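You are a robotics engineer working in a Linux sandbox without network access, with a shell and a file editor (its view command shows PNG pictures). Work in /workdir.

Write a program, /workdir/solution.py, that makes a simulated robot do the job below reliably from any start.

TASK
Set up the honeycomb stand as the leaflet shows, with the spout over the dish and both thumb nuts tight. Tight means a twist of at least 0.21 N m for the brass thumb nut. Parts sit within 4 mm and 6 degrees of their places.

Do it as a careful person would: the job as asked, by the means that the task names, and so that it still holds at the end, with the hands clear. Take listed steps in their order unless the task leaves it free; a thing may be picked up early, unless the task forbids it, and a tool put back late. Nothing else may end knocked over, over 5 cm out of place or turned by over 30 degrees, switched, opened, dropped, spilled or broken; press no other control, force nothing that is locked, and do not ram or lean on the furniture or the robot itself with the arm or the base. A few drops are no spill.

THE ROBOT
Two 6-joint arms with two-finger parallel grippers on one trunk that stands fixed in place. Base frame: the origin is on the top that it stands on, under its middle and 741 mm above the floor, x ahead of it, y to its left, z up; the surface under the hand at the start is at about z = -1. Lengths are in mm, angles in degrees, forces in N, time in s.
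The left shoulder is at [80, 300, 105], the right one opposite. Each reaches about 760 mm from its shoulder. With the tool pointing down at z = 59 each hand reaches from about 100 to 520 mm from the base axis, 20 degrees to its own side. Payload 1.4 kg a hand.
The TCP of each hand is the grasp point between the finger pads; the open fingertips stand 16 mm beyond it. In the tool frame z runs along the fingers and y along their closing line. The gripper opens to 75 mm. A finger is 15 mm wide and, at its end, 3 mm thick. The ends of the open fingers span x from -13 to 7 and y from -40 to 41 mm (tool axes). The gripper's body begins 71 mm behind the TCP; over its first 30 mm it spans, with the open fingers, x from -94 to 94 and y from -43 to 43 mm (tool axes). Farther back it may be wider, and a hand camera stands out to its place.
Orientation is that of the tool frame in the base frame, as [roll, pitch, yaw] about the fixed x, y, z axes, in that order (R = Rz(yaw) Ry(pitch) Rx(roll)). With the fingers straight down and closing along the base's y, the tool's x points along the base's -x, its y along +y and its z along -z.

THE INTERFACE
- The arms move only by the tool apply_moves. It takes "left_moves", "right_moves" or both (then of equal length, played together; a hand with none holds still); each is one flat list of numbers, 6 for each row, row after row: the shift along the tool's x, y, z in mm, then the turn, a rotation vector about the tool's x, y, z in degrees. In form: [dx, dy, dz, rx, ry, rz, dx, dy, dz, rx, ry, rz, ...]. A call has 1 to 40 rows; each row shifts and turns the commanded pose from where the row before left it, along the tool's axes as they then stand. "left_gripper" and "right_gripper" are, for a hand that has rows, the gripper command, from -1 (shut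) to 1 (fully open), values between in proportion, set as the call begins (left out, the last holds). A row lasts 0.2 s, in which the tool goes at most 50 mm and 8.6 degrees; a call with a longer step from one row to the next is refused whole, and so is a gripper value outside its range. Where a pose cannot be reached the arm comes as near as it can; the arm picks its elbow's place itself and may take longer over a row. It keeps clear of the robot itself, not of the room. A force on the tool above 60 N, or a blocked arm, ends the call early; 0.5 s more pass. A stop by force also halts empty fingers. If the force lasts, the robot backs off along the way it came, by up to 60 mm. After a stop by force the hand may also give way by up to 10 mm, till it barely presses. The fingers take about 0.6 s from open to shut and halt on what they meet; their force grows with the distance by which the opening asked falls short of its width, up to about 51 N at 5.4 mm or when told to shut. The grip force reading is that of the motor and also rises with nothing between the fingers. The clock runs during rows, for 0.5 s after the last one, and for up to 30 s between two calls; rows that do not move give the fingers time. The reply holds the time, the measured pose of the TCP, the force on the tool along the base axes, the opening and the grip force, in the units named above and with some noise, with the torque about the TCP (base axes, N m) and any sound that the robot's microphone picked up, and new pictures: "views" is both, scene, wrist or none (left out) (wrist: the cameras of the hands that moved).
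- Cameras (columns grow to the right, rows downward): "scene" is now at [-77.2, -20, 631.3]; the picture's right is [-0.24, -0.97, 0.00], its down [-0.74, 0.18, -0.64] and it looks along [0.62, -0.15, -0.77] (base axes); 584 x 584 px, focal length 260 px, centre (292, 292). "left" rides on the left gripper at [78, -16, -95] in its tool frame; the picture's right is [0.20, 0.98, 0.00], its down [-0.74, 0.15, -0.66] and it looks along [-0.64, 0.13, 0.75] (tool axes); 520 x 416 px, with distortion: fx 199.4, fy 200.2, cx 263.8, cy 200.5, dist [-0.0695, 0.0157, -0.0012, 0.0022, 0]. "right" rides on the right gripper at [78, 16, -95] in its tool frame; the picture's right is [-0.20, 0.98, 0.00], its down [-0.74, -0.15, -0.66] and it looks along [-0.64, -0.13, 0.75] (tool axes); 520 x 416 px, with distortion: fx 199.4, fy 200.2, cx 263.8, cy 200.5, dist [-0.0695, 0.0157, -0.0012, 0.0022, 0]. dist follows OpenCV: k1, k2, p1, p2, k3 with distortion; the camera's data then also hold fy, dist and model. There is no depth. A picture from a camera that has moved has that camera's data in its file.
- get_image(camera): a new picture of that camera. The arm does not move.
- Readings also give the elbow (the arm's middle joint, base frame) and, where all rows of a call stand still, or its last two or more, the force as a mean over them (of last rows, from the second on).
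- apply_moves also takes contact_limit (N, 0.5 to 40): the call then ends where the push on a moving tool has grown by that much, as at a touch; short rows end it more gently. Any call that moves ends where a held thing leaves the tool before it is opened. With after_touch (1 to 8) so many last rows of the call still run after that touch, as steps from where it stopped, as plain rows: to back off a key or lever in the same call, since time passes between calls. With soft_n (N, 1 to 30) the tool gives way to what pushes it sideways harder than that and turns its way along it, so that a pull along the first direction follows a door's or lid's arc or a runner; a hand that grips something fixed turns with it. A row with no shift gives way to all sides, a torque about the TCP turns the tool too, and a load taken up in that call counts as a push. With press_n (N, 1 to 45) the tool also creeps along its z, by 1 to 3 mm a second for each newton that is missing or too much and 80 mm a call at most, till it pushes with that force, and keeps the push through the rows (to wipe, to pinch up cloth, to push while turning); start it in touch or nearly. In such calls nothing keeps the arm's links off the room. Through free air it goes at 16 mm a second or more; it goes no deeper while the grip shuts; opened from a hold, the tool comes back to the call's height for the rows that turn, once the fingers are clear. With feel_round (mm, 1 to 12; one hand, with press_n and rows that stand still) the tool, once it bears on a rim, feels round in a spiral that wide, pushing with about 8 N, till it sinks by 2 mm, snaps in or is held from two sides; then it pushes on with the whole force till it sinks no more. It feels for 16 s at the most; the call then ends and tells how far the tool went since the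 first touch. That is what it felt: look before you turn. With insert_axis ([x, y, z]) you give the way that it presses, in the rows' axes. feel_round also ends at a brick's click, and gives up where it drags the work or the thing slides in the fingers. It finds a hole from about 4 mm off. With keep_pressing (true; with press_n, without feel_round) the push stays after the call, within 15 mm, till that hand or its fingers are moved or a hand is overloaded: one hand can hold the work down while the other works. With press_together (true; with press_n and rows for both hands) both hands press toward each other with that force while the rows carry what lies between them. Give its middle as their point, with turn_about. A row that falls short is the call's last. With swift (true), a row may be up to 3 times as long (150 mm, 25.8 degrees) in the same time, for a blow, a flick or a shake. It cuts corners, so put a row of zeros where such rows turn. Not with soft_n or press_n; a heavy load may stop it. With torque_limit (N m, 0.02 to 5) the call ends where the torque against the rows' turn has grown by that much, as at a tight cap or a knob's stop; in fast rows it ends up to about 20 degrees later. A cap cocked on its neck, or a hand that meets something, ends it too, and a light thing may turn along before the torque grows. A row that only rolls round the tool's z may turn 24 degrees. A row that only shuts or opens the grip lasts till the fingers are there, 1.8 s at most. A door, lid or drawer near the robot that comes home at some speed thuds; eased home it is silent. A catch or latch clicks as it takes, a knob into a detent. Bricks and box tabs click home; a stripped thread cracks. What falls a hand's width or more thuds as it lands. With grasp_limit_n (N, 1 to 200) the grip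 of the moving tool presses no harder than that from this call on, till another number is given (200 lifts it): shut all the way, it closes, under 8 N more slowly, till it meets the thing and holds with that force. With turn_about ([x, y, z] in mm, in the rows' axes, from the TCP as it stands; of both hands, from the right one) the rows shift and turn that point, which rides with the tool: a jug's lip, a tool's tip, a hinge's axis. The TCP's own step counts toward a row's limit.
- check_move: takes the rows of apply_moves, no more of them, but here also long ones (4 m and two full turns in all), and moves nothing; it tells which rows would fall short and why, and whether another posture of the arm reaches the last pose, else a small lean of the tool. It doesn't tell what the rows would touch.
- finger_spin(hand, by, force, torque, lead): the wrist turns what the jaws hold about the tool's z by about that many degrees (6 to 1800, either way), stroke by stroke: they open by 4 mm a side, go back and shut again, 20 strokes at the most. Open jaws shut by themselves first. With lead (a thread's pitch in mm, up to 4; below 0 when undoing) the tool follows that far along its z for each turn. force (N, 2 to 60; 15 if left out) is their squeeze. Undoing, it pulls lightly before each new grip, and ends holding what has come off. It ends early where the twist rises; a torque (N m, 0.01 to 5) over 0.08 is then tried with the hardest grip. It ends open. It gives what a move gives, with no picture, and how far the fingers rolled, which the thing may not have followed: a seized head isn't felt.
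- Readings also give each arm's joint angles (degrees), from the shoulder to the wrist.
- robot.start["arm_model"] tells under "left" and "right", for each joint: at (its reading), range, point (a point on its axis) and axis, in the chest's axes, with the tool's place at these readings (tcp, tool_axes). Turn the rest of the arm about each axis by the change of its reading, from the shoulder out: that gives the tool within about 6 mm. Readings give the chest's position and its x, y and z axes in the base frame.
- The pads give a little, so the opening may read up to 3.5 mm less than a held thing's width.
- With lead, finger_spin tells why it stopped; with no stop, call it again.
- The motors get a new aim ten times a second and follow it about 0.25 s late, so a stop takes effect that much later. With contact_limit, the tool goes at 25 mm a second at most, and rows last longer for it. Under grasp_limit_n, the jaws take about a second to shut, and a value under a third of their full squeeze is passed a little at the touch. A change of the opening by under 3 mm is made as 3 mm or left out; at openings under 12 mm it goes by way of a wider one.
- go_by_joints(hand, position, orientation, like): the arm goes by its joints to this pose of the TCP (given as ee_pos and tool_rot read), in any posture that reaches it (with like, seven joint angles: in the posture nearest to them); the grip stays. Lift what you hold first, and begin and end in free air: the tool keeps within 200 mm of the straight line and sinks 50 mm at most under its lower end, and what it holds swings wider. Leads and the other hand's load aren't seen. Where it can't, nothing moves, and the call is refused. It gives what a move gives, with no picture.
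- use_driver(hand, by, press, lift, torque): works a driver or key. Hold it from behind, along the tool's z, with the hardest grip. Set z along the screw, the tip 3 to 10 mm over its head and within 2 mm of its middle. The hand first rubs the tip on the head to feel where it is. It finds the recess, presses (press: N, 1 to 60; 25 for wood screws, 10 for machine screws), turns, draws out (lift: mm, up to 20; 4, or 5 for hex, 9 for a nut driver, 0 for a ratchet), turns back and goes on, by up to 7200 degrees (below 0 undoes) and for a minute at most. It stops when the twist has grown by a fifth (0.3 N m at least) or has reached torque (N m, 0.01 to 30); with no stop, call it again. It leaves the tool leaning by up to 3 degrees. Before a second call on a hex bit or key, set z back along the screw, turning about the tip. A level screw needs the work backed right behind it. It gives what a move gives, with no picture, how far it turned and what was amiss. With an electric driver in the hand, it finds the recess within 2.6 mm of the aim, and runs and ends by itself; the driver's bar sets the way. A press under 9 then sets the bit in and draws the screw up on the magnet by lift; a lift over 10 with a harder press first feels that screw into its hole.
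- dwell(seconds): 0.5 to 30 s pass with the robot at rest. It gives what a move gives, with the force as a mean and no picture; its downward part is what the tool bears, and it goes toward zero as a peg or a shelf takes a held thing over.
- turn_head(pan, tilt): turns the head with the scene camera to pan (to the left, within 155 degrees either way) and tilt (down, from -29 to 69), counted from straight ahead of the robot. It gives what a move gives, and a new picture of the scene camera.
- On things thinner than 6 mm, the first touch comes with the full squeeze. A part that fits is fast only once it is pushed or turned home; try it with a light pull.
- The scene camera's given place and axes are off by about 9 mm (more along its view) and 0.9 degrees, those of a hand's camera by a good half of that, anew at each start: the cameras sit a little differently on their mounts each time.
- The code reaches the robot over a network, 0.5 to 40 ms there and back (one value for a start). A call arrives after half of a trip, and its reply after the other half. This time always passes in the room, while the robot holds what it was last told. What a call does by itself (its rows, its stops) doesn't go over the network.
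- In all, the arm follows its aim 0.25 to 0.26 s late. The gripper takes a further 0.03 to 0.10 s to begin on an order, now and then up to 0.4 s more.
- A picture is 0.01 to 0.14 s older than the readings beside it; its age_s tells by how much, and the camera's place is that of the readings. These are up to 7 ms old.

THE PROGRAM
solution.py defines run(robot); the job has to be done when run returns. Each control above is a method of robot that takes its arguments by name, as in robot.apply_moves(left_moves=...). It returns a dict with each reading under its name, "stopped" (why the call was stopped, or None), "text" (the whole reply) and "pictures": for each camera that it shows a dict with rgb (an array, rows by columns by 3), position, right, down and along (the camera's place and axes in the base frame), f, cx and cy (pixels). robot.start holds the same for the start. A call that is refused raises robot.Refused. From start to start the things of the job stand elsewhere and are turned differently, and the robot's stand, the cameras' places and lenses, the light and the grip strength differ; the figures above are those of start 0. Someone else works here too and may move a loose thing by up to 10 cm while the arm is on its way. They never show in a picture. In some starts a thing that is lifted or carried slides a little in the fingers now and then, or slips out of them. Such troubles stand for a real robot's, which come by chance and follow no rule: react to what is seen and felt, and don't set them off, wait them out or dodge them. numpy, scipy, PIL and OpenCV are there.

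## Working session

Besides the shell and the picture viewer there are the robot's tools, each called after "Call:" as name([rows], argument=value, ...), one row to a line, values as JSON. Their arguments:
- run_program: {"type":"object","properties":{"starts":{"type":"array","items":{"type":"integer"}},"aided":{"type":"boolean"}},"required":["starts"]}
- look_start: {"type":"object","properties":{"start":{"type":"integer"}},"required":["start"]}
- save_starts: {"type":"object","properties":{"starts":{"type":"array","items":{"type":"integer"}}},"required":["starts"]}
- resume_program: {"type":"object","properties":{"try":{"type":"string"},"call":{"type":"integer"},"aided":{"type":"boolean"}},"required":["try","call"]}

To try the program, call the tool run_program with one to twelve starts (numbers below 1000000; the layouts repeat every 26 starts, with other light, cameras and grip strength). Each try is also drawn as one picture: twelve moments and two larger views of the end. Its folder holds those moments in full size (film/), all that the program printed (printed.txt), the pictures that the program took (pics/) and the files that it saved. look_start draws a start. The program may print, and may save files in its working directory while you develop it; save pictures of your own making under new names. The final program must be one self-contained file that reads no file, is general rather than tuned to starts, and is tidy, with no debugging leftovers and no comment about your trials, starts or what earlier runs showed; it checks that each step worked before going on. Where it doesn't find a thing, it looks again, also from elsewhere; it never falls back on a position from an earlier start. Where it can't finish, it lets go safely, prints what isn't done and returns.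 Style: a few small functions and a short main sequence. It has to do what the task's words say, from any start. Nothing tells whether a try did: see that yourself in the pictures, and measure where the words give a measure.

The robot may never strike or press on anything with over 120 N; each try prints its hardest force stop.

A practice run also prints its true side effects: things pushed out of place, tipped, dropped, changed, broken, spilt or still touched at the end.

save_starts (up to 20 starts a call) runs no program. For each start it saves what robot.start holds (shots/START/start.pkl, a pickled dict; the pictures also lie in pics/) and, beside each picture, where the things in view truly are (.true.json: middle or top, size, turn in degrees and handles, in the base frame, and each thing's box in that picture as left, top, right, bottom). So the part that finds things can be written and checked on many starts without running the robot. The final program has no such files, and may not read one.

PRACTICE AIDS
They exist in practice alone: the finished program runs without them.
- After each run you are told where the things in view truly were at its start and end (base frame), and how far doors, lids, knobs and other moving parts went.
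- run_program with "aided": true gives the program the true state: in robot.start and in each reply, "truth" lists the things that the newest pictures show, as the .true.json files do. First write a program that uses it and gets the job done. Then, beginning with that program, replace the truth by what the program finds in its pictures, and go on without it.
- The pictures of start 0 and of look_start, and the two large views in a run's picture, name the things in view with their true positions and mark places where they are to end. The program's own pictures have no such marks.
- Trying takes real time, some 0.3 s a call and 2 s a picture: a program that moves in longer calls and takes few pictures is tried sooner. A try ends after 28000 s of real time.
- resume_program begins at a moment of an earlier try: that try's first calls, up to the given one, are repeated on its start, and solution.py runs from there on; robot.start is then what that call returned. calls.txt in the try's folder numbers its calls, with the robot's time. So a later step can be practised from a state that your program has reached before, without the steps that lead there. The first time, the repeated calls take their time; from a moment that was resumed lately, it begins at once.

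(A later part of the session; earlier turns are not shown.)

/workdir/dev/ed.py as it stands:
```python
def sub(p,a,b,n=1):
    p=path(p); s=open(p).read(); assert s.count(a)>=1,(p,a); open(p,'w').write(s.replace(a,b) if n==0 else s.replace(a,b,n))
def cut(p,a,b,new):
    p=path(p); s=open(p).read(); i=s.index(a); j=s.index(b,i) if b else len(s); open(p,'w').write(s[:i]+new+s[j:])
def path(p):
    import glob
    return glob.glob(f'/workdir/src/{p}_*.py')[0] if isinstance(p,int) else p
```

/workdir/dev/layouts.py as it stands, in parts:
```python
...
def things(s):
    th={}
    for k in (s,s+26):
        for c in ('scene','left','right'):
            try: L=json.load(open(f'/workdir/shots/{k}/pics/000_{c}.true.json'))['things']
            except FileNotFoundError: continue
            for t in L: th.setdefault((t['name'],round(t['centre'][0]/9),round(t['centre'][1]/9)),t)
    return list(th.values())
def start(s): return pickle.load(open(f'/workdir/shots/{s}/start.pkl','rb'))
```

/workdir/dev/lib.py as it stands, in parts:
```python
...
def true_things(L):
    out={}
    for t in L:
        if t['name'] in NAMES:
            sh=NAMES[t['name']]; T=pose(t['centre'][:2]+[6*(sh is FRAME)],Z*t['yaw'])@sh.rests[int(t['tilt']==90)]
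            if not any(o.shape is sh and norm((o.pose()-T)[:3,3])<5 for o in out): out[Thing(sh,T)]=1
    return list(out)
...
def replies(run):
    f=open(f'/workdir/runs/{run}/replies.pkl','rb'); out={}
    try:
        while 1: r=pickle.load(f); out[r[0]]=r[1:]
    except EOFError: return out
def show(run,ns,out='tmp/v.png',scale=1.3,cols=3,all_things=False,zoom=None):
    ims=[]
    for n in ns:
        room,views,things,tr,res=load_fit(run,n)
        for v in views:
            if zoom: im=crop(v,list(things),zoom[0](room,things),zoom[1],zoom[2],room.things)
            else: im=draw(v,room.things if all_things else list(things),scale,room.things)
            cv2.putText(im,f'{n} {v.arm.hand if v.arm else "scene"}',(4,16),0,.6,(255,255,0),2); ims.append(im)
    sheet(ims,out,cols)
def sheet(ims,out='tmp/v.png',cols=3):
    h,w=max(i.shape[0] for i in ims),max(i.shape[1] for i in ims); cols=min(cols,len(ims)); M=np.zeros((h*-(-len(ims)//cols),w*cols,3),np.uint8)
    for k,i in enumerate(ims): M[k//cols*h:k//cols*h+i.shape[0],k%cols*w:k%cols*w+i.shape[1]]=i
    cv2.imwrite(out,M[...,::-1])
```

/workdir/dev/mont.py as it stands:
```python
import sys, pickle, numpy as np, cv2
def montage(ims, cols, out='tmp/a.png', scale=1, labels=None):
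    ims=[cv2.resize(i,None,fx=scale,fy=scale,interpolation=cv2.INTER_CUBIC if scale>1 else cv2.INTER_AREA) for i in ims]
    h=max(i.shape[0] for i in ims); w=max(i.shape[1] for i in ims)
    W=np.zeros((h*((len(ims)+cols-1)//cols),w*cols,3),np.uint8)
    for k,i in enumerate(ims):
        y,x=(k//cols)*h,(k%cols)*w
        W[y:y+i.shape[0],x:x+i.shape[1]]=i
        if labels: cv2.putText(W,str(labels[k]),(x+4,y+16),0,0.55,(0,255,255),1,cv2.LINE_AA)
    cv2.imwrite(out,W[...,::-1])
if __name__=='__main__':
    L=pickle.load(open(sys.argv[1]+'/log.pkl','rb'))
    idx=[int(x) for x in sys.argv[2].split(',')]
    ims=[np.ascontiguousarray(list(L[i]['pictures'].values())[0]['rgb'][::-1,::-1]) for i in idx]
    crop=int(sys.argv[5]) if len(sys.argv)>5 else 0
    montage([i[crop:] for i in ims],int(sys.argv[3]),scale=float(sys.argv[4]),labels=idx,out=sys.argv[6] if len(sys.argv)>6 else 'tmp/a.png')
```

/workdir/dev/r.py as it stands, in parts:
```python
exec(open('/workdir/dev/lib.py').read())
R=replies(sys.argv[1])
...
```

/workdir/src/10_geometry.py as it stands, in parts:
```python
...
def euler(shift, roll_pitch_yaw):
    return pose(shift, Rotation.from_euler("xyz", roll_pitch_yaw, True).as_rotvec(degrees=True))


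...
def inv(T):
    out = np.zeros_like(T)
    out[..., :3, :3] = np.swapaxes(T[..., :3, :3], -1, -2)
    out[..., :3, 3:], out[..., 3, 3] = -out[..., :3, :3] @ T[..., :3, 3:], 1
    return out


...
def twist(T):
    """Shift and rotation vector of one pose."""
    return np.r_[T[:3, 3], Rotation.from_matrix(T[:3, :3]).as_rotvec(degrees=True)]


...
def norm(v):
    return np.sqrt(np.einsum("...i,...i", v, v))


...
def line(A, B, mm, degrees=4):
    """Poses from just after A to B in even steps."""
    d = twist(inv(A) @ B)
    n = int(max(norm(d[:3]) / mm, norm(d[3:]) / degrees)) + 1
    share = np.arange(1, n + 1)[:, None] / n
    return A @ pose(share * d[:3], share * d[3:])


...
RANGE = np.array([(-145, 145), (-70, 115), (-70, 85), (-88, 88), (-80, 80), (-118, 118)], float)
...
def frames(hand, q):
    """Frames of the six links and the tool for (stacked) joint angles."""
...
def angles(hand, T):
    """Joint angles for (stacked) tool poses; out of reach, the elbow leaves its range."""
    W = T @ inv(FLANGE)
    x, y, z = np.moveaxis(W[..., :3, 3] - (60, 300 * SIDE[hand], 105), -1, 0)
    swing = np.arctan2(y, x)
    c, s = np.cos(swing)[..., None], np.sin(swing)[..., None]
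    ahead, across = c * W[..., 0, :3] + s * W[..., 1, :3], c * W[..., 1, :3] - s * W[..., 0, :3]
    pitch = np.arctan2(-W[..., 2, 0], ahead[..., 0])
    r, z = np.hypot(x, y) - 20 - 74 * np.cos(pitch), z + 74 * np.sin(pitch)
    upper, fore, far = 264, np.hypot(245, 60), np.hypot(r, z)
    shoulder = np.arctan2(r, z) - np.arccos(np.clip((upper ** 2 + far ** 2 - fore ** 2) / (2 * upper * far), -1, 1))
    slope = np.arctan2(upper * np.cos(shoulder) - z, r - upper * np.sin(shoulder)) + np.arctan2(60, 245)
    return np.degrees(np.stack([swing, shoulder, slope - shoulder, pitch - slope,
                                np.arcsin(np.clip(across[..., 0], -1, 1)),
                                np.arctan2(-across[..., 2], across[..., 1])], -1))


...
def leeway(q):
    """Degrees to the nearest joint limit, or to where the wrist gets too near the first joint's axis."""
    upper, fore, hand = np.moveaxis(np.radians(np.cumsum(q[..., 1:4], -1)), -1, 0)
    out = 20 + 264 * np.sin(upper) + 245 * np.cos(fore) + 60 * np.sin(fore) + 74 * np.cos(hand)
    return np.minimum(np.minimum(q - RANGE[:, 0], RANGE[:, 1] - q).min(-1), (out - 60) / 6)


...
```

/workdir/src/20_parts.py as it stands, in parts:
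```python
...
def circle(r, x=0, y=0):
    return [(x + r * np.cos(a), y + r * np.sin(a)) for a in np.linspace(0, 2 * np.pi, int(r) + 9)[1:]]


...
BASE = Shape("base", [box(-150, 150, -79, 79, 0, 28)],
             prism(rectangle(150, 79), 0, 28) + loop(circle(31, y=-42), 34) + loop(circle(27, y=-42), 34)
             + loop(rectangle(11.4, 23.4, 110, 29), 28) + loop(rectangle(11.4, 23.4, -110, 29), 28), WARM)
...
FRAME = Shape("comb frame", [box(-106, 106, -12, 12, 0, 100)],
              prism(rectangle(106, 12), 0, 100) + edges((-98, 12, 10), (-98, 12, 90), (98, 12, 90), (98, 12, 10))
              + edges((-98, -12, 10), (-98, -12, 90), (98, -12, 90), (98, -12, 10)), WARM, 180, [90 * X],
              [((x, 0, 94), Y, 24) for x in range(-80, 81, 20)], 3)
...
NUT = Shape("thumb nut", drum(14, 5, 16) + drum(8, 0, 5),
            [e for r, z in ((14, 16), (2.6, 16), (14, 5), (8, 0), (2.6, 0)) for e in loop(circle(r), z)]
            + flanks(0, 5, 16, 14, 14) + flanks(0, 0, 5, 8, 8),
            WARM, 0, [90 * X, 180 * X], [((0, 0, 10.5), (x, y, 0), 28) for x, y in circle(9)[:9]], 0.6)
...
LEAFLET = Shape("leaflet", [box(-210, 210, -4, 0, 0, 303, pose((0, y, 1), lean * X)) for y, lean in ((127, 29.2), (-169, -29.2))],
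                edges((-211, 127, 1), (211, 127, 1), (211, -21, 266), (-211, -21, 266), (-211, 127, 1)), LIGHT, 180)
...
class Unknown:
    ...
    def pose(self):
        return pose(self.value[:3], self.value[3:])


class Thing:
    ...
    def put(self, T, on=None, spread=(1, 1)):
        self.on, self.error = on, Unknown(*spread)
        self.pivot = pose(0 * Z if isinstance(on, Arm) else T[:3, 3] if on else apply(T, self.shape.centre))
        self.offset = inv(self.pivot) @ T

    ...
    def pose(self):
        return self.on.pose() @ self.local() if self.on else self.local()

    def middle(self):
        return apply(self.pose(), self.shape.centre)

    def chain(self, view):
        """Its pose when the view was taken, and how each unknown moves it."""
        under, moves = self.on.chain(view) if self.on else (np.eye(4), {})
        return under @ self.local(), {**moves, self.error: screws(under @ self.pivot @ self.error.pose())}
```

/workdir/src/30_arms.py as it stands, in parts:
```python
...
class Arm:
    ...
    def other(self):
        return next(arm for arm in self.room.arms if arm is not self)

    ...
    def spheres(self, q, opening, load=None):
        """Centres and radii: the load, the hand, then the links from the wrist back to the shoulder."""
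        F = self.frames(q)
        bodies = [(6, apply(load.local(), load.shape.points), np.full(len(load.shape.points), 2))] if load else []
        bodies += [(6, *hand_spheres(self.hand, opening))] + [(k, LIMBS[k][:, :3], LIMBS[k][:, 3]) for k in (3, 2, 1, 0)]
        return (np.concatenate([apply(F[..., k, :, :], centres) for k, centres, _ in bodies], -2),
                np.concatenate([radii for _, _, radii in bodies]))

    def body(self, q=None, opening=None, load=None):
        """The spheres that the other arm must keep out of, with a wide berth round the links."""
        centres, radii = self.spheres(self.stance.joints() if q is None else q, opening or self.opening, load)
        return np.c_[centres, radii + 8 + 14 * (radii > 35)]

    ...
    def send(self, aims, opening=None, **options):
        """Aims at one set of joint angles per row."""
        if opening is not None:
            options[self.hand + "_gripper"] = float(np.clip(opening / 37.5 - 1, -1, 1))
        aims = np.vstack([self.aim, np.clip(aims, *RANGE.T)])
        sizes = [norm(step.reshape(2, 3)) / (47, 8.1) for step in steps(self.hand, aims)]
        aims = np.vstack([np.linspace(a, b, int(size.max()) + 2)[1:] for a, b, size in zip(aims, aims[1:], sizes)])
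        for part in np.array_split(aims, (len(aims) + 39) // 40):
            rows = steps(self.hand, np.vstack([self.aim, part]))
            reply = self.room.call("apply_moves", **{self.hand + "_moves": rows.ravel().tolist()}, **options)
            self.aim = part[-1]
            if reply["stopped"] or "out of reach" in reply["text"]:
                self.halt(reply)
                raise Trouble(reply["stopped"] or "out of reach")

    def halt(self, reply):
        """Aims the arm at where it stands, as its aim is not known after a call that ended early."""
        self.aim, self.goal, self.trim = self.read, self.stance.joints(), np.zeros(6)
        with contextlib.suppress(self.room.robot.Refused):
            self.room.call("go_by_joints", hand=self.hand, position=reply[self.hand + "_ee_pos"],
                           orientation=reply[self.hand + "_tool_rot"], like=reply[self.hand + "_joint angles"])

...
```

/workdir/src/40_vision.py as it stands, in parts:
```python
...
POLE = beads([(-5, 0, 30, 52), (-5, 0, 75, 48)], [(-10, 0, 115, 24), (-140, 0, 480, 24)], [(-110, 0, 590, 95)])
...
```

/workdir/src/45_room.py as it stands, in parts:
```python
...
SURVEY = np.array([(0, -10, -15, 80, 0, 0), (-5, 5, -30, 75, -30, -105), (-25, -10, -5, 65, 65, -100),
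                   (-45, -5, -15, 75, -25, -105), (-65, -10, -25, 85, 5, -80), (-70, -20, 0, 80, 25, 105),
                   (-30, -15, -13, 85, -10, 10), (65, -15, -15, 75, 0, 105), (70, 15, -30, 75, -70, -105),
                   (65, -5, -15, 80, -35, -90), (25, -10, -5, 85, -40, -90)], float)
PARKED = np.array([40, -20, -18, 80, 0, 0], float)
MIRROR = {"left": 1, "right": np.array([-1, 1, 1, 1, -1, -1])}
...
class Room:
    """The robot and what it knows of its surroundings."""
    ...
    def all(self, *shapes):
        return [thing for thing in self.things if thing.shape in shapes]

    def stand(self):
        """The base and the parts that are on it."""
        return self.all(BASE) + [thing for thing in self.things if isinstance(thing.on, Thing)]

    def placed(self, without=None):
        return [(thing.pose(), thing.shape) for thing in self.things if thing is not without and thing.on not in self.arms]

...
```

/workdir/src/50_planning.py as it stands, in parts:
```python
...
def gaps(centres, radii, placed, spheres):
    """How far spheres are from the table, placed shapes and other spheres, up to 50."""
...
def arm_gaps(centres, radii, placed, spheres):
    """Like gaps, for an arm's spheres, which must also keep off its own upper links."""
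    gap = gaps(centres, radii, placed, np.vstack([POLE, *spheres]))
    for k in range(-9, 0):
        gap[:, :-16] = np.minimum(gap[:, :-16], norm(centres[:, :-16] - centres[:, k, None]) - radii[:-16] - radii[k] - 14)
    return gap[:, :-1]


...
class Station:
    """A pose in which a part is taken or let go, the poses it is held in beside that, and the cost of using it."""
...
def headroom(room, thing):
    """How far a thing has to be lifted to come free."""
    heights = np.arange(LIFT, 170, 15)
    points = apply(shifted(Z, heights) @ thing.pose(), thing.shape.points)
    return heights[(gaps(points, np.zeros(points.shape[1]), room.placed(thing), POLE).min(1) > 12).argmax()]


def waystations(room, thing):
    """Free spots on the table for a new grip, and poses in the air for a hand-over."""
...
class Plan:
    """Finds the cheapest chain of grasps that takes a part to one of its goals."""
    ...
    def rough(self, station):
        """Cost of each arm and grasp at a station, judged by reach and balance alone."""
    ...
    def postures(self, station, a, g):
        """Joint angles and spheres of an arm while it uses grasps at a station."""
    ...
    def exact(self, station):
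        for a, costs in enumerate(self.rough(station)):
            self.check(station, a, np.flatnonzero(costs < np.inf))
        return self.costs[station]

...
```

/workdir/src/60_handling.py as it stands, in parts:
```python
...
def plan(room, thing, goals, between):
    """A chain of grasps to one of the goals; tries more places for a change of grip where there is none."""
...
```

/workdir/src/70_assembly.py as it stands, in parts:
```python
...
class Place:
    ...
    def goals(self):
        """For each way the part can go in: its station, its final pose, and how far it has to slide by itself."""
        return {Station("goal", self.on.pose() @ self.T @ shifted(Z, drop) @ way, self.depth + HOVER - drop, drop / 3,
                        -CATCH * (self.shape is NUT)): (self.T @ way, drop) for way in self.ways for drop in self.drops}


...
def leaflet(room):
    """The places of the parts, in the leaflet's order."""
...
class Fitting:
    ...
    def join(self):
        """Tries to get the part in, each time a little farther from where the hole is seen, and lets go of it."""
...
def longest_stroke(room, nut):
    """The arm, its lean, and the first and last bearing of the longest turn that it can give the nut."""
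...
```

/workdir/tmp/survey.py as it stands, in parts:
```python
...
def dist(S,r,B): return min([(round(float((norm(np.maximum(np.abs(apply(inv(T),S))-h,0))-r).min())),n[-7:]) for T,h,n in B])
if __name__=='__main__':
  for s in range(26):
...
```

```bash
cd /workdir && cat dev/layouts.py && python3 - <<'E'
exec(open('dev/ed.py').read())
sub(45,"PARKED = np.array([40, -20, -18, 80, 0, 0], float)","PARKED = np.array([65, 12, -42, 80, 0, 0], float)")
sub(30,"np.clip(aims, *RANGE.T)","np.clip(aims, *(RANGE + (0.7, -0.7)).T)")
sub('dev/lib.py',"@sh.rests[int(t['tilt']==90)]","@pose((0,49*(sh is LEAFLET),0))@sh.rests[int(t['tilt']==90)]")
E
cat > tmp/plan.py <<'E'
exec(open('dev/lib.py').read())
def lean(T): return np.degrees(np.arccos(-T[2,2]))*(1 if T[2,0]<0 else -1)
def mkroom(s):
    room=Room(types.SimpleNamespace(start=layouts.start(s))); room.things+=true_things(layouts.things(s)); return room
if __name__=='__main__':
  for s in map(int,sys.argv[1:]):
    room=mkroom(s); out=[]
    for place in leaflet(room):
        sh=place.shape; free=[t for t in room.all(sh) if t not in room.stand()]
        if not free: continue
        t=min(free,key=lambda t:norm(t.middle()-place.middle())); t0=time.time(); goals=place.goals()
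        P=Plan(room,t,list(goals),waystations(room,t))
        try:
            ch=P.chain(); g=ch[-1][0]; d=goals[g][1]
            out.append(f"{sh.name[-4:]} "+''.join(({'air':'^','table':'_','start':''}[st.kind])+a.hand[0].upper() for st,a,G,w in ch[:-1])+f" c{P.total:.0f}"+(f" x{ch[-1][2][0,3]:.0f}" if sh in(FRAME,) else '')+(f" DROP{d}" if d else ''))
        except Trouble: out.append(f"{sh.name[-4:]} FAIL")
        t.put(place.T,place.on)
        if sh is NUT:
            try: a,l,f,e=longest_stroke(room,t); out[-1]+=f' {a.hand[0]}{f-e:.0f}'
            except Trouble: out[-1]+=' NOSTROKE'
    print(s,' | '.join(out),flush=True)
E
python3 - <<'E'
exec(open('/workdir/dev/lib.py').read())
print(frames('left',PARKED)[:,:3,3])
E
(python3 tmp/plan.py $(seq 0 12) > tmp/o1.txt 2>&1 &  python3 tmp/plan.py $(seq 13 25) > tmp/o2.txt 2>&1; wait); cat tmp/o1.txt tmp/o2.txt
```

```text
import json,pickle
short={'honeycomb stand base':'base','grooved post':'post','honey dish':'dish','honey gutter':'gutter','honeycomb frame':'frame','top bar':'bar','brass thumb nut':'nut','comb holder':'cradle','post holder':'block','honeycomb stand leaflet':'leaflet'}
def things(s):
    th={}
    for k in (s,s+26):
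        for c in ('scene','left','right'):
            try: L=json.load(open(f'/workdir/shots/{k}/pics/000_{c}.true.json'))['things']
            except FileNotFoundError: continue
            for t in L: th.setdefault((t['name'],round(t['centre'][0]/9),round(t['centre'][1]/9)),t)
    return list(th.values())
def start(s): return pickle.load(open(f'/workdir/shots/{s}/start.pkl','rb'))
[[ 60.   300.    64.  ]
 [ 68.45 318.13 105.  ]
 [ 91.65 367.87 363.23]
 [168.64 532.98 537.69]
 [188.74 576.09 481.01]
 [188.74 576.09 481.01]
 [219.66 642.39 325.37]]
0 dish R c0 | post R c0 | post R c0 | tter R^L c9 | rame L_R c9 x-20 |  bar R c4 |  nut R c2 r125 |  nut L c1 l125
1 dish R c0 | post L^R c6 | post L c1 | tter R c5 | rame L c14 x-40 DROP20 |  bar R^L c7 |  nut R c2 l125 |  nut R c1 r122
2 dish R c0 | post R c0 | post FAIL | tter R^L c9 | rame L c2 x20 |  bar L c4 |  nut L c1 l115 |  nut R c1 r125
3 dish R c0 | post R c6 | post R c0 | tter R c2 | rame R^L c19 x-40 DROP20 |  bar R c5 |  nut R c1 l125 |  nut R c1 r112
4 dish L c0 | post L^R c9 | post L c0 | tter R^L c11 | rame L c2 x0 |  bar L c3 |  nut L c1 l122 |  nut FAIL r122
5 dish R c0 | post L c1 | post L c2 | tter R c2 | rame R c3 x0 |  bar R c3 |  nut R c7 l122
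6 dish L c0 | post L^R^L c10 | post L c0 | tter R_L c9 | rame L^R c19 x-60 DROP10 |  bar L^R c7 |  nut L c1 l125 |  nut L c2 l122
7 dish R c0 | post R c0 | post L^R c10 | tter R c2 | rame L_R c9 x-20 |  bar R c4 |  nut L c1 l125 |  nut R c1 r125
8 dish R c0 | post L c0 | post L c0 | tter R c2 | rame L_R c9 x20 |  bar R c4 |  nut L c1 r125 |  nut R c2 l120
9 dish L c0 | post R c0 | post L c0 | tter R^L c9 | rame L_R c27 x20 |  bar R^L c7 |  nut R c1 r125 |  nut L c1 l125
10 dish R c0 | post L^R^L c10 | post L c6 | tter R_R c10 | rame L_L c14 x-9 |  bar R^L c7 |  nut R c1 r125 |  nut L c1 l122
11 dish R c0 | post L c0 | post L^R c5 | tter R c7 | rame L_R c12 x20 |  bar R c4 |  nut FAIL r125 |  nut R c2 l125
12 post L^R^L c10 | post R c0 | tter R c6 | rame L c2 x-20 |  bar R c3 |  nut R c1 r110 |  nut R c1 l125
13 dish R c0 | post R^L c9 | post L c0 | tter R_R c14 | rame L_R c11 x-20 |  bar R c4 |  nut L c2 l82 |  nut R c1 r125
14 dish L c0 | post L^R^L c13 | post L^R^L c10 | tter R_L c8 | rame L c2 x20 |  bar L c4 |  nut R c1 r125 |  nut L c1 l118
15 dish R c0 | post L c0 | post L^R^L c10 | tter R c2 | rame L_R c9 x0 |  bar R c3 |  nut R c3 l110 |  nut R c1 l125
16 dish L c0 | post L c0 | post L^R^L c10 | tter R_L c8 | rame L^R c25 x-60 DROP20 |  bar L c7 |  nut L c1 l125 |  nut L c1 r122
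17 dish R c0 | post L c0 | post L c2 | tter R c7 | rame L c6 x0 |  bar R c5 |  nut R c1 r120 |  nut R c1 r125
18 dish L c0 | post L c0 | post L c0 | tter R_L c8 | rame L c2 x0 |  bar FAIL |  nut L c1 l120 |  nut R c2 r125
19 dish L c0 | post L c1 | post L c0 | tter R c7 | rame L c8 x0 |  bar R c4 |  nut L c2 l105 |  nut L c1 r125
20 dish R c0 | post L c0 | post R c1 | tter R c6 | rame L_R c12 x-9 |  bar L^R c8 |  nut L c1 l125 |  nut R c1 r125
21 dish R c0 | post R^L^R c10 | post L c2 | tter R c2 | rame R c2 x20 |  bar R c4 |  nut L c2 r112 |  nut FAIL l125
22 dish R c0 | post L c0 | post L^R^L c11 | tter R c6 | rame L_R c10 x-20 |  bar R c5 |  nut L c2 l125 |  nut R c1 r125
23 dish R c0 | post R c0 | post L c1 | tter R_R c9 | rame L_R c14 x-20 |  bar R c4 |  nut L c1 l120 |  nut L c2 l125
24 dish L c0 | post L c1 | post L c0 | tter R_L c8 | rame FAIL |  bar R c5 |  nut FAIL l90 |  nut R c1 l125
25 dish L c0 | post L c5 | post L c2 | tter R_L c8 | rame L c3 x20 |  bar R^L c7 |  nut R c1 r125 |  nut L c1 l122
```

```bash
cd /workdir && cat > tmp/why.py <<'E'
__name__='x'; exec(open('tmp/plan.py').read())
def setup(s,k):
    room=mkroom(s)
    for i,place in enumerate(leaflet(room)):
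        sh=place.shape; free=[t for t in room.all(sh) if t not in room.stand()]
        if not free: continue
        t=min(free,key=lambda t:norm(t.middle()-place.middle()))
        if i==k: return room,place,t
        t.put(place.T,place.on)
def why(P,st,top=2):
    room=P.room; out=[]
    P.costs.pop(st,None); P.checked={c for c in P.checked if c[0] is not st}
    r=P.rough(st).copy(); e=P.exact(st)
    for a in (0,1):
        g=np.flatnonzero(r[a]<np.inf); s=f'{"LR"[a]} rough {len(g)} exact {np.isfinite(e[a]).sum()} {e[a].min():.1f}'
        if len(g) and np.isinf(e[a].min()):
            q,c,rad,w=P.postures(st,a,g); other=room.arms[1-a]; spare=room.arms[a].leeway(q).min(1)
            parts={sh.name+str(i):(gaps(c,rad,[(T,sh)],POLE*(1,1,1,0)-(900,0,0,0))+1)[:,:-1].reshape(len(g),-1).min(1) for i,(T,sh) in enumerate(room.placed(P.thing))}
            parts['table']=(gaps(c,rad,[],POLE-(900,0,0,0))+1)[:,:-1].reshape(len(g),-1).min(1)
            parts['self']=(arm_gaps(c+1000*Z,rad,[],[])+1).reshape(len(g),-1).min(1)
            parts['other']=(gaps(c+1000*Z,rad,[],np.vstack([POLE,other.body(PARKED*MIRROR[other.hand],75)])+(0,0,1000,0))+1)[:,:-1].reshape(len(g),-1).min(1)
            worst=np.minimum(np.min(list(parts.values()),0),spare)
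            for k in np.argsort(-worst)[:top]: s+=f' | spare {spare[k]:.1f} lean {lean(st.T@P.G[g[k]]):.0f} '+str({n:round(v[k]) for n,v in parts.items() if v[k]<0.01 and (n=="table" or v[k]<parts["table"][k]-.01)})
        out.append(s)
    return '\n    '.join(out)
for a in sys.argv[1:]:
    s,k=map(int,a.split(':')); room,place,t=setup(s,k); goals=list(place.goals()); P=Plan(room,t,goals,[])
    print(a,t.shape.name,t.middle().round(),'yaw',round(yaw(t.pose())),'up',t.pose()[2,2].round(),'->',place.middle().round(),'base yaw',round(yaw(room.all(BASE)[0].pose())))
    print('  start',why(P,Station('start',t.pose(),headroom(room,t))))
    l=np.array([P.exact(g) for g in goals]); print('  goal',l.min((0,2)))
    if np.isinf(l.min()): print('  goal0',why(P,goals[0]))
E
python3 tmp/why.py 2:2 4:7 11:6 21:7 24:6 18:5 24:4 9:4 16:4 3:4 6:4
```

```text
2:2 post [132. 361. 104.] yaw 80 up 1.0 -> [294. 166. 114.] base yaw -91
  start L rough 38 exact 0 inf | spare -3.0 lean -20 {} | spare -5.9 lean -30 {}
    R rough 43 exact 0 inf | spare 6.7 lean 110 {'arm plate0': -15, 'table': -3, 'other': -58} | spare -3.7 lean 120 {'arm plate0': -4, 'other': -59}
  goal [0.06 0.17]
4:7 thumb nut [200.  65.   8.] yaw -47 up 1.0 -> [193. 237. 225.] base yaw 169
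  start L rough 107 exact 81 0.7
    R rough 94 exact 72 0.7
  goal [6.01 0.23]
11:6 thumb nut [ 123. -194.    8.] yaw 122 up 1.0 -> [ 350. -137.  225.] base yaw 85
  start L rough 62 exact 15 0.8
    R rough 98 exact 20 0.7
  goal [0.19 0.12]
21:7 thumb nut [ 144. -283.    8.] yaw -162 up 1.0 -> [174. -47. 225.] base yaw 9
  start L rough 15 exact 0 inf | spare 15.6 lean 40 {'base2': -1, 'other': -31} | spare 14.1 lean 40 {'base2': -6, 'table': -4, 'other': -39}
    R rough 82 exact 6 0.7
  goal [0.12 0.13]
24:6 thumb nut [326. 213.   8.] yaw -41 up 1.0 -> [583. 124. 225.] base yaw -145
  start L rough 109 exact 93 0.7
    R rough 16 exact 8 0.8
  goal [0.23 0.47]
18:5 top bar [ 377. -282.    6.] yaw 98 up 1.0 -> [276.  88. 205.] base yaw 151
  start L rough 69 exact 0 inf | spare 41.9 lean 40 {'post4': -1} | spare 25.7 lean 40 {'post4': -22, 'comb frame7': -5}
    R rough 107 exact 104 0.7
  goal [0.08 1.49]
24:4 comb frame [741. 260.  56.] yaw -144 up 1.0 -> [490.  58. 147.] base yaw -145
  start L rough 20 exact 0 inf | spare -6.2 lean 70 {'post3': -12} | spare -6.2 lean 70 {'post3': -15}
    R rough 0 exact 0 inf
  goal [ inf 0.97]
9:4 comb frame [513. 302.  56.] yaw -96 up 1.0 -> [397.  32. 147.] base yaw -97
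  start L rough 61 exact 3 11.4
    R rough 8 exact 4 12.8
  goal [2.27 0.88]
16:4 comb frame [459. 510.  56.] yaw -90 up 1.0 -> [423. 211. 147.] base yaw -78
  start L rough 181 exact 110 0.1
    R rough 0 exact 0 inf
  goal [ inf 7.11]
3:4 comb frame [412. 122.  56.] yaw -101 up 1.0 -> [ 336. -216.  147.] base yaw -100
  start L rough 236 exact 170 0.1
    R rough 61 exact 24 0.2
  goal [3.24  inf]
6:4 comb frame [498. 550.  56.] yaw -91 up 1.0 -> [396. 258. 147.] base yaw -97
  start L rough 120 exact 96 0.1
    R rough 0 exact 0 inf
  goal [ inf 5.51]
```

```bash
cd /workdir && cat > tmp/t.py <<'E'
import sys; A=sys.argv[1:]; sys.argv=sys.argv[:1]; exec(open('tmp/why.py').read())
for a in A:
    s,k=map(int,a.split(':')); room,place,t=setup(s,k); goals=list(place.goals()); W=waystations(room,t); P=Plan(room,t,goals,W); t0=time.time()
    try: ch=P.chain(); print(a,'ok',[(c[0].kind,c[1].hand) for c in ch],P.total)
    except Trouble: print(a,'fail',P.total)
    print(sum(w.kind=='table' for w in W),len({c[0] for c in P.checked}),[c.kind for c in {c[0] for c in P.checked}].count('air'),time.time()-t0)
E
python3 tmp/t.py 4:7 11:6 21:7 24:6 18:5
```

```text
4:7 fail 11.297493857202229
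135 156 0 9.869733572006226
11:6 fail 5.629922731533807
150 89 0 6.82302188873291
21:7 fail 5.905829832338862
150 62 0 6.716640949249268
24:6 fail inf
150 25 0 1.691023588180542
18:5 ok [('start', 'right'), ('air', 'left'), ('goal', 'left')] 6.357644820420373
51 62 1 3.9774396419525146
```

Call:
look_start(start=24)

```text
time_s: 0.0
left_ee_pos: [397.2, 295.9, 109.6]
left_tool_rot: [-179.7, -1.4, 179.9]
left_force: [0.7, -0.6, -0.5]
left_wrist_torque: [0.0, 0.04, -0.04]
left_gripper_width: 75.0
left_grip_force: 0.0
left_joint angles: [0.5, 25.8, 0.0, 76.6, 79.0, 89.6, 0.4]
left_elbow: [195.1, 299.0, 343.0]
right_ee_pos: [397.0, -296.2, 117.7]
right_tool_rot: [179.8, -2.3, 179.9]
right_force: [-0.1, -0.6, 0.1]
right_wrist_torque: [0.01, 0.02, 0.0]
right_gripper_width: 75.0
right_grip_force: 0.1
right_joint angles: [0.4, 26.8, 0.0, 73.6, 82.0, 89.8, 0.5]
right_elbow: [199.0, -299.0, 340.8]
chest position: [-0.0, -0.0, 105.0]
chest axes: [[1.0, 0.0, 0.0], [0.0, 1.0, 0.0], [0.0, 0.0, 1.0]]
head pan, tilt: [4.3, 55.2]
pictures: runs/022_start24/pics/000_scene.png, runs/022_start24/pics/000_right.png, runs/022_start24/pics/000_left.png
```

View /workdir/runs/022_start24/pics/000_scene.png

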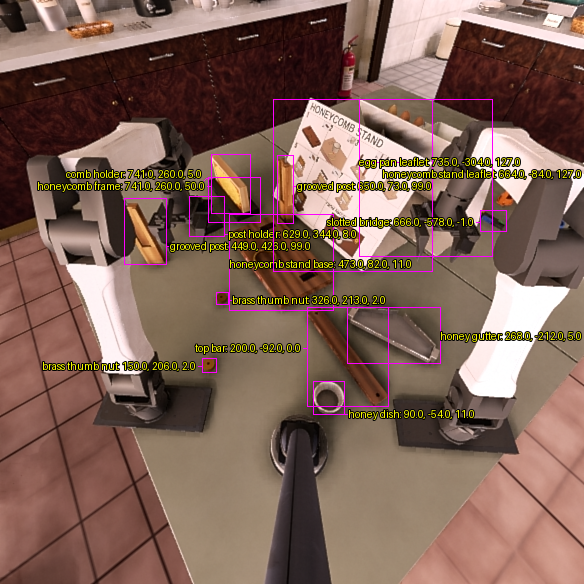

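```bash
cd /workdir && cat > tmp/t.py <<'E'
import sys; A=sys.argv[1:]; sys.argv=sys.argv[:1]; exec(open('tmp/why.py').read())
for a in A:
    s,k=map(int,a.split(':')); room,place,t=setup(s,k); P=Plan(room,t,[],[]); st=Station('start',t.pose(),35)
    g=np.flatnonzero(P.rough(st)[0]<np.inf); q,c,r,w=P.postures(st,0,g); lw=leeway(q)
    gap=arm_gaps(c,r,room.placed(t),[]).min(1).reshape(len(g),-1)
    print(a)
    for k in np.argsort(-lw[:,0])[:9]: print(P.G[g[k]][:3,3].round(),P.widths[g[k]],round(lean(st.T@P.G[g[k]])),q[k,0].round(),lw[k].round(),gap[k].round())
E
python3 tmp/t.py 2:2 24:4 9:4
```

```text
2:2
[-10.  -0.  92.] 46 -80 [-71.  28.  64.  77.  29.   6.] [11.  5. -0.  8.  5.] [-56. -59. -63. -67. -66.]
[  0. -13.  90.] 22 -80 [133.  28.  64.  76. -36.  -7.] [10.  7.  1.  8.  5.] [-38. -39. -41. -43. -46.]
[  0. -13.  90.] 22 -70 [133.  13.  65.  78. -34. -14.] [10.  4. -2.  7.  4.] [-39. -41. -45. -44. -47.]
[-9. -0. 65.] 46 -60 [-69.   6.  66.  73.  26.  16.] [10.  8.  2. 11.  8.] [-49. -56. -64. -61. -70.]
[ 0.  0. 90.] 46 -80 [-69.  28.  66.  75.  31.   6.] [ 9.  7.  1. 10.  7.] [-49. -50. -54. -60. -69.]
[ 0.  0. 90.] 46 -70 [-69.  12.  66.  78.  29.  12.] [ 9.  3. -3.  7.  4.] [-49. -54. -61. -61. -69.]
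[ 0. -3. 92.] 22 -80 [136.  28.  62.  78. -33.  -7.] [ 9.  5. -1.  6.  3.] [-41. -43. -45. -46. -45.]
[ 0.  0. 60.] 46 -60 [-67.   6.  68.  71.  28.  18.] [ 9.  9.  4. 10. 10.] [-44. -48. -55. -52. -65.]
[-8. -0. 66.] 46 -50 [-66.  -9.  66.  78.  25.  23.] [ 8.  4. -2.  7.  4.] [-50. -61. -70. -64. -70.]
24:4
[49.  0. 97.] 24 70 [-16.  54. -35.  12.  48. -24.] [32. 31. 27. 31. 30.] [-25. -17.  -5. -20. -27.]
[40.  0. 94.] 24 70 [-15.  56. -38.  12.  47. -23.] [32. 28. 24. 32. 31.] [-28. -17.  -7. -23. -21.]
[60.  0. 94.] 24 70 [-17.  52. -31.  10.  49. -24.] [31. 31. 31. 30. 29.] [-28. -16. -11. -27. -30.]
[69.  0. 97.] 24 70 [-18.  50. -29.  10.  49. -25.] [31. 31. 31. 30. 29.] [-23. -19. -19. -32. -27.]
[80.  0. 94.] 24 70 [-19.  49. -26.   9.  50. -26.] [30. 30. 30. 29. 28.] [-32. -23. -19. -32. -25.]
[89.  0. 97.] 24 70 [-20.  47. -24.   9.  51. -26.] [29. 29. 29. 28. 27.] [-32. -20. -19. -30. -31.]
[50.  0. 96.] 24 80 [-17.  52. -21. -14.  52. -13.] [28. 28. 28. 27. 25.] [-32. -32. -21. -32. -32.]
[89.  0. 99.] 24 60 [-18.  53. -43.  34.  44. -34.] [27. 22. 14. 30. 32.] [-19. -16.  -7. -16. -11.]
[60.  0. 94.] 24 80 [-18.  50. -18. -15.  53. -14.] [27. 27. 27. 26. 24.] [-27. -27. -25. -32. -30.]
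9:4
[-75.   0. 103.] 24 -30 [ -6.  42. -30.  77.  30.  90.] [11.  7.  2.  7.  3.] [50. 50. 50. 50. 50.]
[-80.   0.  94.] 24 -20 [ -2.  42. -32.  78.  20.  94.] [10.  5.  1.  6.  2.] [50. 50. 50. 50. 50.]
[-55.   0. 103.] 24 -30 [ -8.  43. -31.  79.  30.  88.] [9. 5. 0. 5. 1.] [50. 50. 50. 50. 50.]
[-74.   0. 102.] 24 40 [  0.  42. -36.  79.  40. -82.] [ 9.  4. -2.  5. -0.] [50. 50. 50. 50. 50.]
[-60.   0.  94.] 24 -20 [ -5.  42. -32.  79.  20.  92.] [ 9.  4. -0.  5.  1.] [50. 50. 50. 50. 50.]
[-80.   0.  94.] 24 30 [  5.  44. -40.  80.  29. -78.] [ 8.  3. -4.  4. -1.] [50. 50. 50. 50. 50.]
[-40.   0.  94.] 24 -20 [ -7.  43. -33.  80.  20.  89.] [ 8.  3. -2.  4. -0.] [50. 50. 50. 50. 50.]
[-77.   0. 103.] 24 -20 [ -2.  43. -34.  81.  20.  94.] [ 7.  3. -3.  3. -1.] [50. 50. 50. 50. 50.]
[-60.   0.  94.] 24 30 [  2.  43. -39.  81.  30. -81.] [ 7.  2. -4.  3. -2.] [50. 50. 50. 50. 50.]
```

```bash
cd /workdir && cat > tmp/t.py <<'E'
import sys; A=sys.argv[1:]; sys.argv=sys.argv[:1]; exec(open('tmp/why.py').read())
def out_(q):
    upper, fore, hand = np.moveaxis(np.radians(np.cumsum(q[..., 1:4], -1)), -1, 0)
    return 20 + 264 * np.sin(upper) + 245 * np.cos(fore) + 60 * np.sin(fore) + 74 * np.cos(hand)
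def leeway(q): return np.minimum(np.minimum(q - RANGE[:, 0], RANGE[:, 1] - q).min(-1), (out_(q) - 0) / 1)
RANGE[1,0]=-86; RANGE[4]=(-86,86)
for a in A:
  s,k=map(int,a.split(':')); room,place,t=setup(s,k); P=Plan(room,t,[],[]); st=Station('start',t.pose(),35)
  for h in (0,1):
    g=np.flatnonzero(P.rough(st)[h]<np.inf)
    if not len(g): continue
    q,c,r,w=P.postures(st,h,g); lw=leeway(q); o=room.arms[1-h]
    gap=arm_gaps(c,r,room.placed(t),[np.c_[o.spheres(np.array([100,60,-42,0,0,0.])*MIRROR[o.hand],75)]]).min(1).reshape(len(g),-1)
    print(a,h)
    for k in np.argsort(-np.minimum(lw[:,0],gap[:,0]/3))[:7]: print(P.G[g[k]][:3,3].round(),P.widths[g[k]],round(lean(st.T@P.G[g[k]])),q[k,0].round(),lw[k].round(),gap[k].round(),out_(q[k]).round())
E
python3 tmp/t.py 2:2
```

```text
2:2 0
[ 8.  0. 66.] 46 -50 [ 66.  20.  35.  84. -11.  -9.] [ 4. -0. -4.  0. -3.] [  5.  -4. -10.   9.  15.] [243. 243. 243. 255. 266.]
[  0. -16.  99.] 22 -20 [ 13. -12.  38.  83.   8.  21.] [ 5.  1. -3.  2. -1.] [ 4.  2.  4.  6. 11.] [189. 189. 189. 194. 199.]
[  0. -18.  99.] 22 -30 [10. -2. 35. 85. 10. 17.] [ 3. -2. -6. -1. -4.] [ 4.  2.  5.  8. 15.] [212. 212. 212. 219. 226.]
[  0. -13.  90.] 22 -40 [ 9.  7. 36. 86. 12. 15.] [ 2. -2. -7. -1. -4.] [ 1. -3. -2.  5. 13.] [226. 226. 226. 235. 244.]
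[ 0.  0. 60.] 46 -60 [ 66.  29.  35.  85. -12.  -7.] [ 3. -1. -5. -1. -4.] [ -6.  -9. -16.   2.  14.] [246. 246. 246. 259. 271.]
[ 5.  0. 99.] 46 -30 [ 63.  -3.  36.  86.  -8. -15.] [ 2. -2. -6. -1. -4.] [ -8. -10.  -7.  -3.   5.] [208. 208. 208. 215. 222.]
[ 0.  0. 90.] 46 -30 [ 63.  -4.  39.  84.  -9. -15.] [ 4. -0. -4.  1. -2.] [-10. -15. -14.  -7.  -1.] [203. 203. 203. 210. 217.]
2:2 1
[ -9.   0. 181.] 46 70 [ 85.  41. -27.   6.  -5.   2.] [43. 38. 33. 48. 53.] [21. 33. 43. 24. 31.] [515. 515. 515. 501. 487.]
[ -9.   0. 183.] 46 60 [ 85.  53. -57.  34.  -4.   2.] [13. -6. -6. 22. 28.] [20. 32. 43. 26. 33.] [535. 534. 526. 522. 509.]
[-10.   0. 180.] 46 80 [ 85.  37. -12. -15.  -5.   1.] [58. 55. 52. 60. 60.] [19. 22. 28. 23. 28.] [499. 499. 499. 485. 470.]
[  0.   0. 178.] 46 70 [ 85.  44. -31.   8.  -5.   2.] [39. 34. 29. 45. 50.] [19. 29. 38. 21. 26.] [524. 524. 524. 510. 496.]
[  0.   0. 178.] 46 60 [ 85.  58. -66.  38.  -4.   2.] [ 4. -6. -6. 16. 24.] [19. 27. 37. 22. 28.] [543. 538. 531. 530. 517.]
[  0.   0. 178.] 46 80 [ 85.  40. -15. -14.  -5.   1.] [55. 52. 48. 60. 60.] [11. 14. 20. 21. 24.] [509. 509. 509. 495. 480.]
[-10.   0. 178.] 46 90 [ 85.  37.  -2. -35.  -5.  -0.] [53. 56. 59. 51. 49.] [10.  8. 10. 18. 19.] [489. 489. 489. 474. 459.]
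```

```bash
cd /workdir && cat > tmp/fric.py <<'E'
exec(open('dev/lib.py').read())
def history(run,hand):
    R=replies(run); st=layouts.start(int(run.split('start')[1])); T=euler(st[hand+'_ee_pos'],st[hand+'_tool_rot']); out=[]
    for n,(name,kw,r) in R.items():
        read=angles(hand,euler(r[hand+'_ee_pos'],r[hand+'_tool_rot']))
        if name=='go_by_joints' and kw['hand']==hand: T=euler(kw['position'],kw['orientation']); out.append((n,angles(hand,T)[None],read,r,1))
        elif hand+'_moves' in kw:
            A=[]
            for row in np.reshape(kw[hand+'_moves'],(-1,6)): T=T@pose(row[:3],row[3:]); A.append(T)
            out.append((n,angles(hand,np.array(A)),read,r,bool(r['stopped']) or 'out of reach' in r['text']))
    return out
if __name__=='__main__':
  ims=[]
  for run,hand in (('021_start5','left'),('021_start7','right'),('021_start2','right')):
    H=history(run,hand); row=[]
    for j in range(6):
        im=np.full((300,300,3),255,np.uint8); cv2.line(im,(150,0),(150,300),(200,200,200)); 
        for y in (-1,-.5,0,.5,1): cv2.line(im,(0,int(150-y*120)),(300,int(150-y*120)),(200,200,200))
        for (n0,a0,r0,_,_),(n,a,r,rep,bad) in zip(H,H[1:]):
            if bad or np.abs(a-a0[-1]).max()<1e-6: continue
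            d=r[j]-r0[j]
            if len(a)>6: d=a[-1,j]-a[-6,j]
            x=np.arcsinh(d/0.1)*24; held=rep[hand+'_grip_force']>10
            cv2.circle(im,(int(150+x),int(150-120*(a[-1,j]-r[j]))),2,(255,0,0) if held else (0,0,255),-1)
        ims.append(im)
  sheet(ims,'tmp/v.png',6)
E
python3 tmp/fric.py
```

```text
(no output)
```

View /workdir/tmp/v.png

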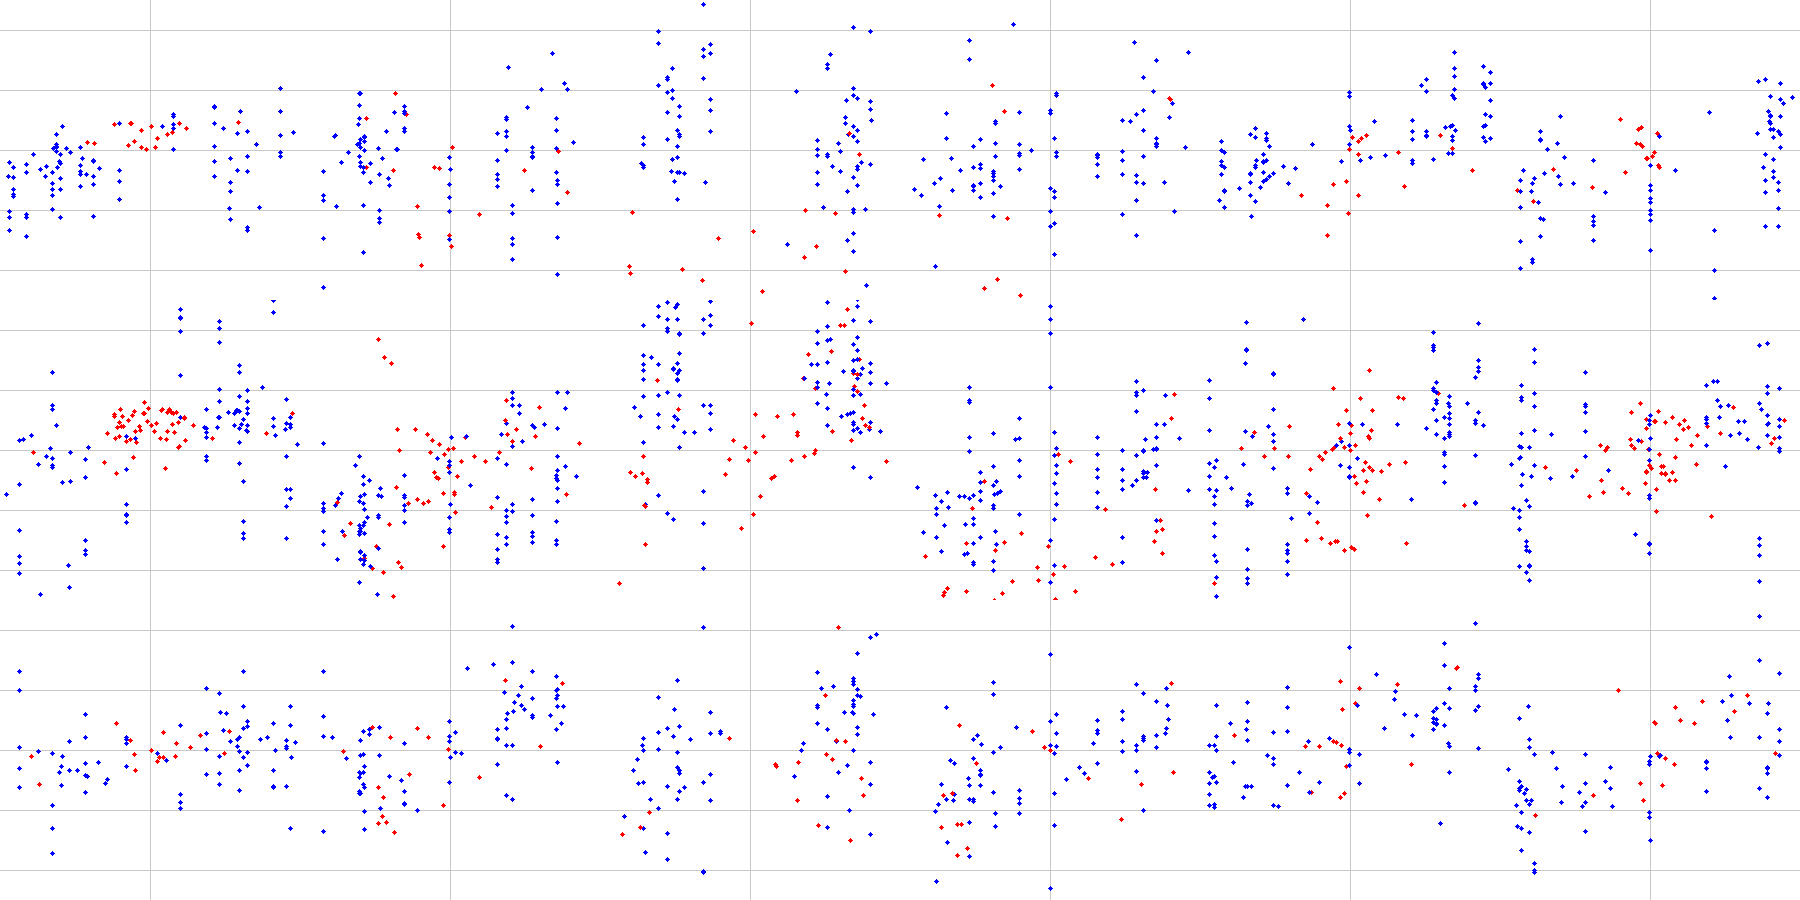

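```bash
cd /workdir && cat > tmp/t.py <<'E'
__name__='x'; exec(open('tmp/fric.py').read())
H=history('021_start5','left')
for k in (0,3,8):
    for n,a,r,rep,bad in H:
        if len(a)>3 and np.abs(a[-1]-SURVEY[k]).max()<5:
            A,B=frames('left',a[-1])[6],frames('left',r)[6]
            print(k,n,(a[-1]-r),twist(B@inv(A))[3:],(B-A)[:3,3])
H=history('021_start7','right'); p=None
for n,a,r,rep,bad in H:
    if 94<n<112: print(n,len(a),a[-1]-p[0],r-p[1],a[-1]-r)
    p=a[-1],r
E
python3 tmp/t.py
```

```text
0 6 [ 0.2  -0.16 -0.19 -0.3  -0.03  0.32] [-0.16  0.66  0.08] [-0.82 -1.1  -2.26]
0 181 [-0.1   0.26 -0.04  0.45  0.04 -0.13] [ 0.04 -0.68 -0.03] [0.77 0.46 1.8 ]
0 234 [-0.56  0.16 -0.05  0.47  0.2  -0.34] [ 0.04 -0.58  0.17] [1.17 2.36 1.3 ]
0 287 [-0.51  0.01  0.71 -0.05  0.45 -0.54] [-0.04 -0.67 -0.19] [0.47 1.56 3.7 ]
0 340 [-0.67 -0.19  0.68 -0.02  0.48 -0.59] [-0.04 -0.47 -0.09] [1.27 2.26 2.7 ]
3 12 [-0.04 -0.01  0.03 -0.01 -0.33 -0.08] [ 0.19 -0.26  0.17] [ 0.96  0.41 -0.43]
3 187 [-0.11  0.25 -0.41  0.24 -0.48 -0.59] [ 0.26 -0.73 -0.04] [ 1.07  1.29 -1.46]
3 240 [-0.24  0.27 -0.19 -0.09 -0.14 -0.55] [ 0.13 -0.45 -0.09] [ 0.27  1.99 -0.26]
3 293 [-0.33  0.15 -0.06 -0.2  -0.35 -0.63] [ 0.33 -0.54  0.07] [ 1.37  2.29 -0.76]
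3 346 [-0.56  0.11  0.17 -0.54 -0.02 -0.75] [ 0.26 -0.33  0.02] [1.27 3.19 0.04]
8 24 [ 0.   -0.46  0.78 -0.64 -0.24 -0.72] [ 0.45  0.19 -0.09] [ 0.27  0.74 -0.42]
8 199 [ 0.28 -0.53  0.6   0.33  0.14  0.08] [ 0.25 -0.24 -0.33] [2.28 1.01 0.4 ]
8 252 [ 0.22 -0.79  1.21 -0.51  0.09 -0.57] [ 0.43 -0.13 -0.43] [1.78 0.71 0.7 ]
8 305 [ 0.18 -0.74  0.84  0.3  -0.09  0.15] [ 0.25 -0.04 -0.09] [ 2.18  2.71 -0.3 ]
8 358 [ 0.29 -0.91  1.57 -0.32  0.08  0.09] [ 0.21 -0.17 -0.31] [2.48 1.31 2.  ]
95 2 [ 0.55  0.25 -0.2  -0.3  -1.95  0.57] [ 0.29 -0.01  0.04 -0.32 -1.8   0.35] [ 0.2  -0.15 -0.39 -0.77 -0.06  0.12]
96 1 [ 0.24  0.17 -0.14 -0.04 -0.16  0.18] [ 0.13  0.01  0.01 -0.01 -0.14  0.07] [ 0.32  0.01 -0.54 -0.8  -0.08  0.23]
97 1 [ 0.15  0.16 -0.15 -0.04 -0.06  0.13] [ 0.2   0.07 -0.03 -0.15 -0.12  0.19] [ 0.27  0.11 -0.65 -0.69 -0.02  0.17]
98 5 [ 0.05  0.04  3.83 -3.89 -0.03  0.05] [ 0.11 -0.58  2.14 -2.63 -0.07  0.34] [ 0.21  0.72  1.04 -1.95  0.02 -0.12]
99 6 [-0.07  0.03 -5.72  5.73  0.04 -0.07] [-0.14  0.5  -3.89  4.11  0.02 -0.01] [ 0.28  0.25 -0.79 -0.33  0.04 -0.18]
100 1 [0. 0. 0. 0. 0. 0.] [-0.03  0.1  -0.1   0.1   0.09 -0.07] [ 0.31  0.15 -0.68 -0.43 -0.05 -0.11]
101 3 [ 0.47  0.21  1.44 -1.94 -1.08  1.17] [ 0.68  0.38  0.76 -1.59 -1.14  0.93] [ 0.1  -0.02 -0.   -0.78  0.02  0.14]
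102 1 [-0.01 -0.09  0.42 -0.13  0.04  0.1 ] [-0.21 -0.09  0.14  0.06 -0.04 -0.01] [ 0.3  -0.02  0.28 -0.97  0.1   0.26]
103 1 [-0.01 -0.03  0.32 -0.17  0.07  0.11] [ 0.21  0.05  0.3  -0.05 -0.05  0.16] [ 0.08 -0.09  0.3  -1.09  0.22  0.21]
104 5 [ 0.05  0.03  3.83 -3.89 -0.03  0.05] [-0.04 -0.98  2.96 -2.72  0.09  0.03] [ 0.16  0.92  1.17 -2.27  0.09  0.23]
105 6 [-0.07  0.04 -5.73  5.73  0.04 -0.07] [-0.06  0.79 -4.09  4.14  0.   -0.01] [ 0.15  0.17 -0.47 -0.68  0.14  0.18]
106 1 [0. 0. 0. 0. 0. 0.] [ 0.03 -0.07  0.09 -0.12 -0.1   0.07] [ 0.12  0.24 -0.56 -0.56  0.23  0.11]
107 3 [ 0.15 -0.58  2.26 -2.24 -0.34  0.63] [-0.03  0.02  1.55 -1.62  0.06  0.54] [ 0.3  -0.36  0.15 -1.18 -0.17  0.19]
108 1 [ 0.07 -0.36  0.36 -0.37 -0.24  0.03] [ 0.15 -0.28  0.36 -0.35 -0.25 -0.09] [ 0.23 -0.44  0.15 -1.2  -0.16  0.31]
109 5 [ 0.05  0.04  3.82 -3.89 -0.03  0.05] [-0.02 -0.4   2.11 -2.46  0.08  0.04] [ 0.3  -0.    1.86 -2.63 -0.27  0.32]
110 6 [-0.07  0.03 -5.71  5.73  0.04 -0.07] [-0.01 -0.11 -3.58  3.86 -0.17  0.02] [ 0.24  0.13 -0.27 -0.76 -0.06  0.24]
111 1 [0. 0. 0. 0. 0. 0.] [-0.04  0.05 -0.18  0.23  0.1  -0.08] [ 0.28  0.09 -0.09 -0.99 -0.16  0.31]
```

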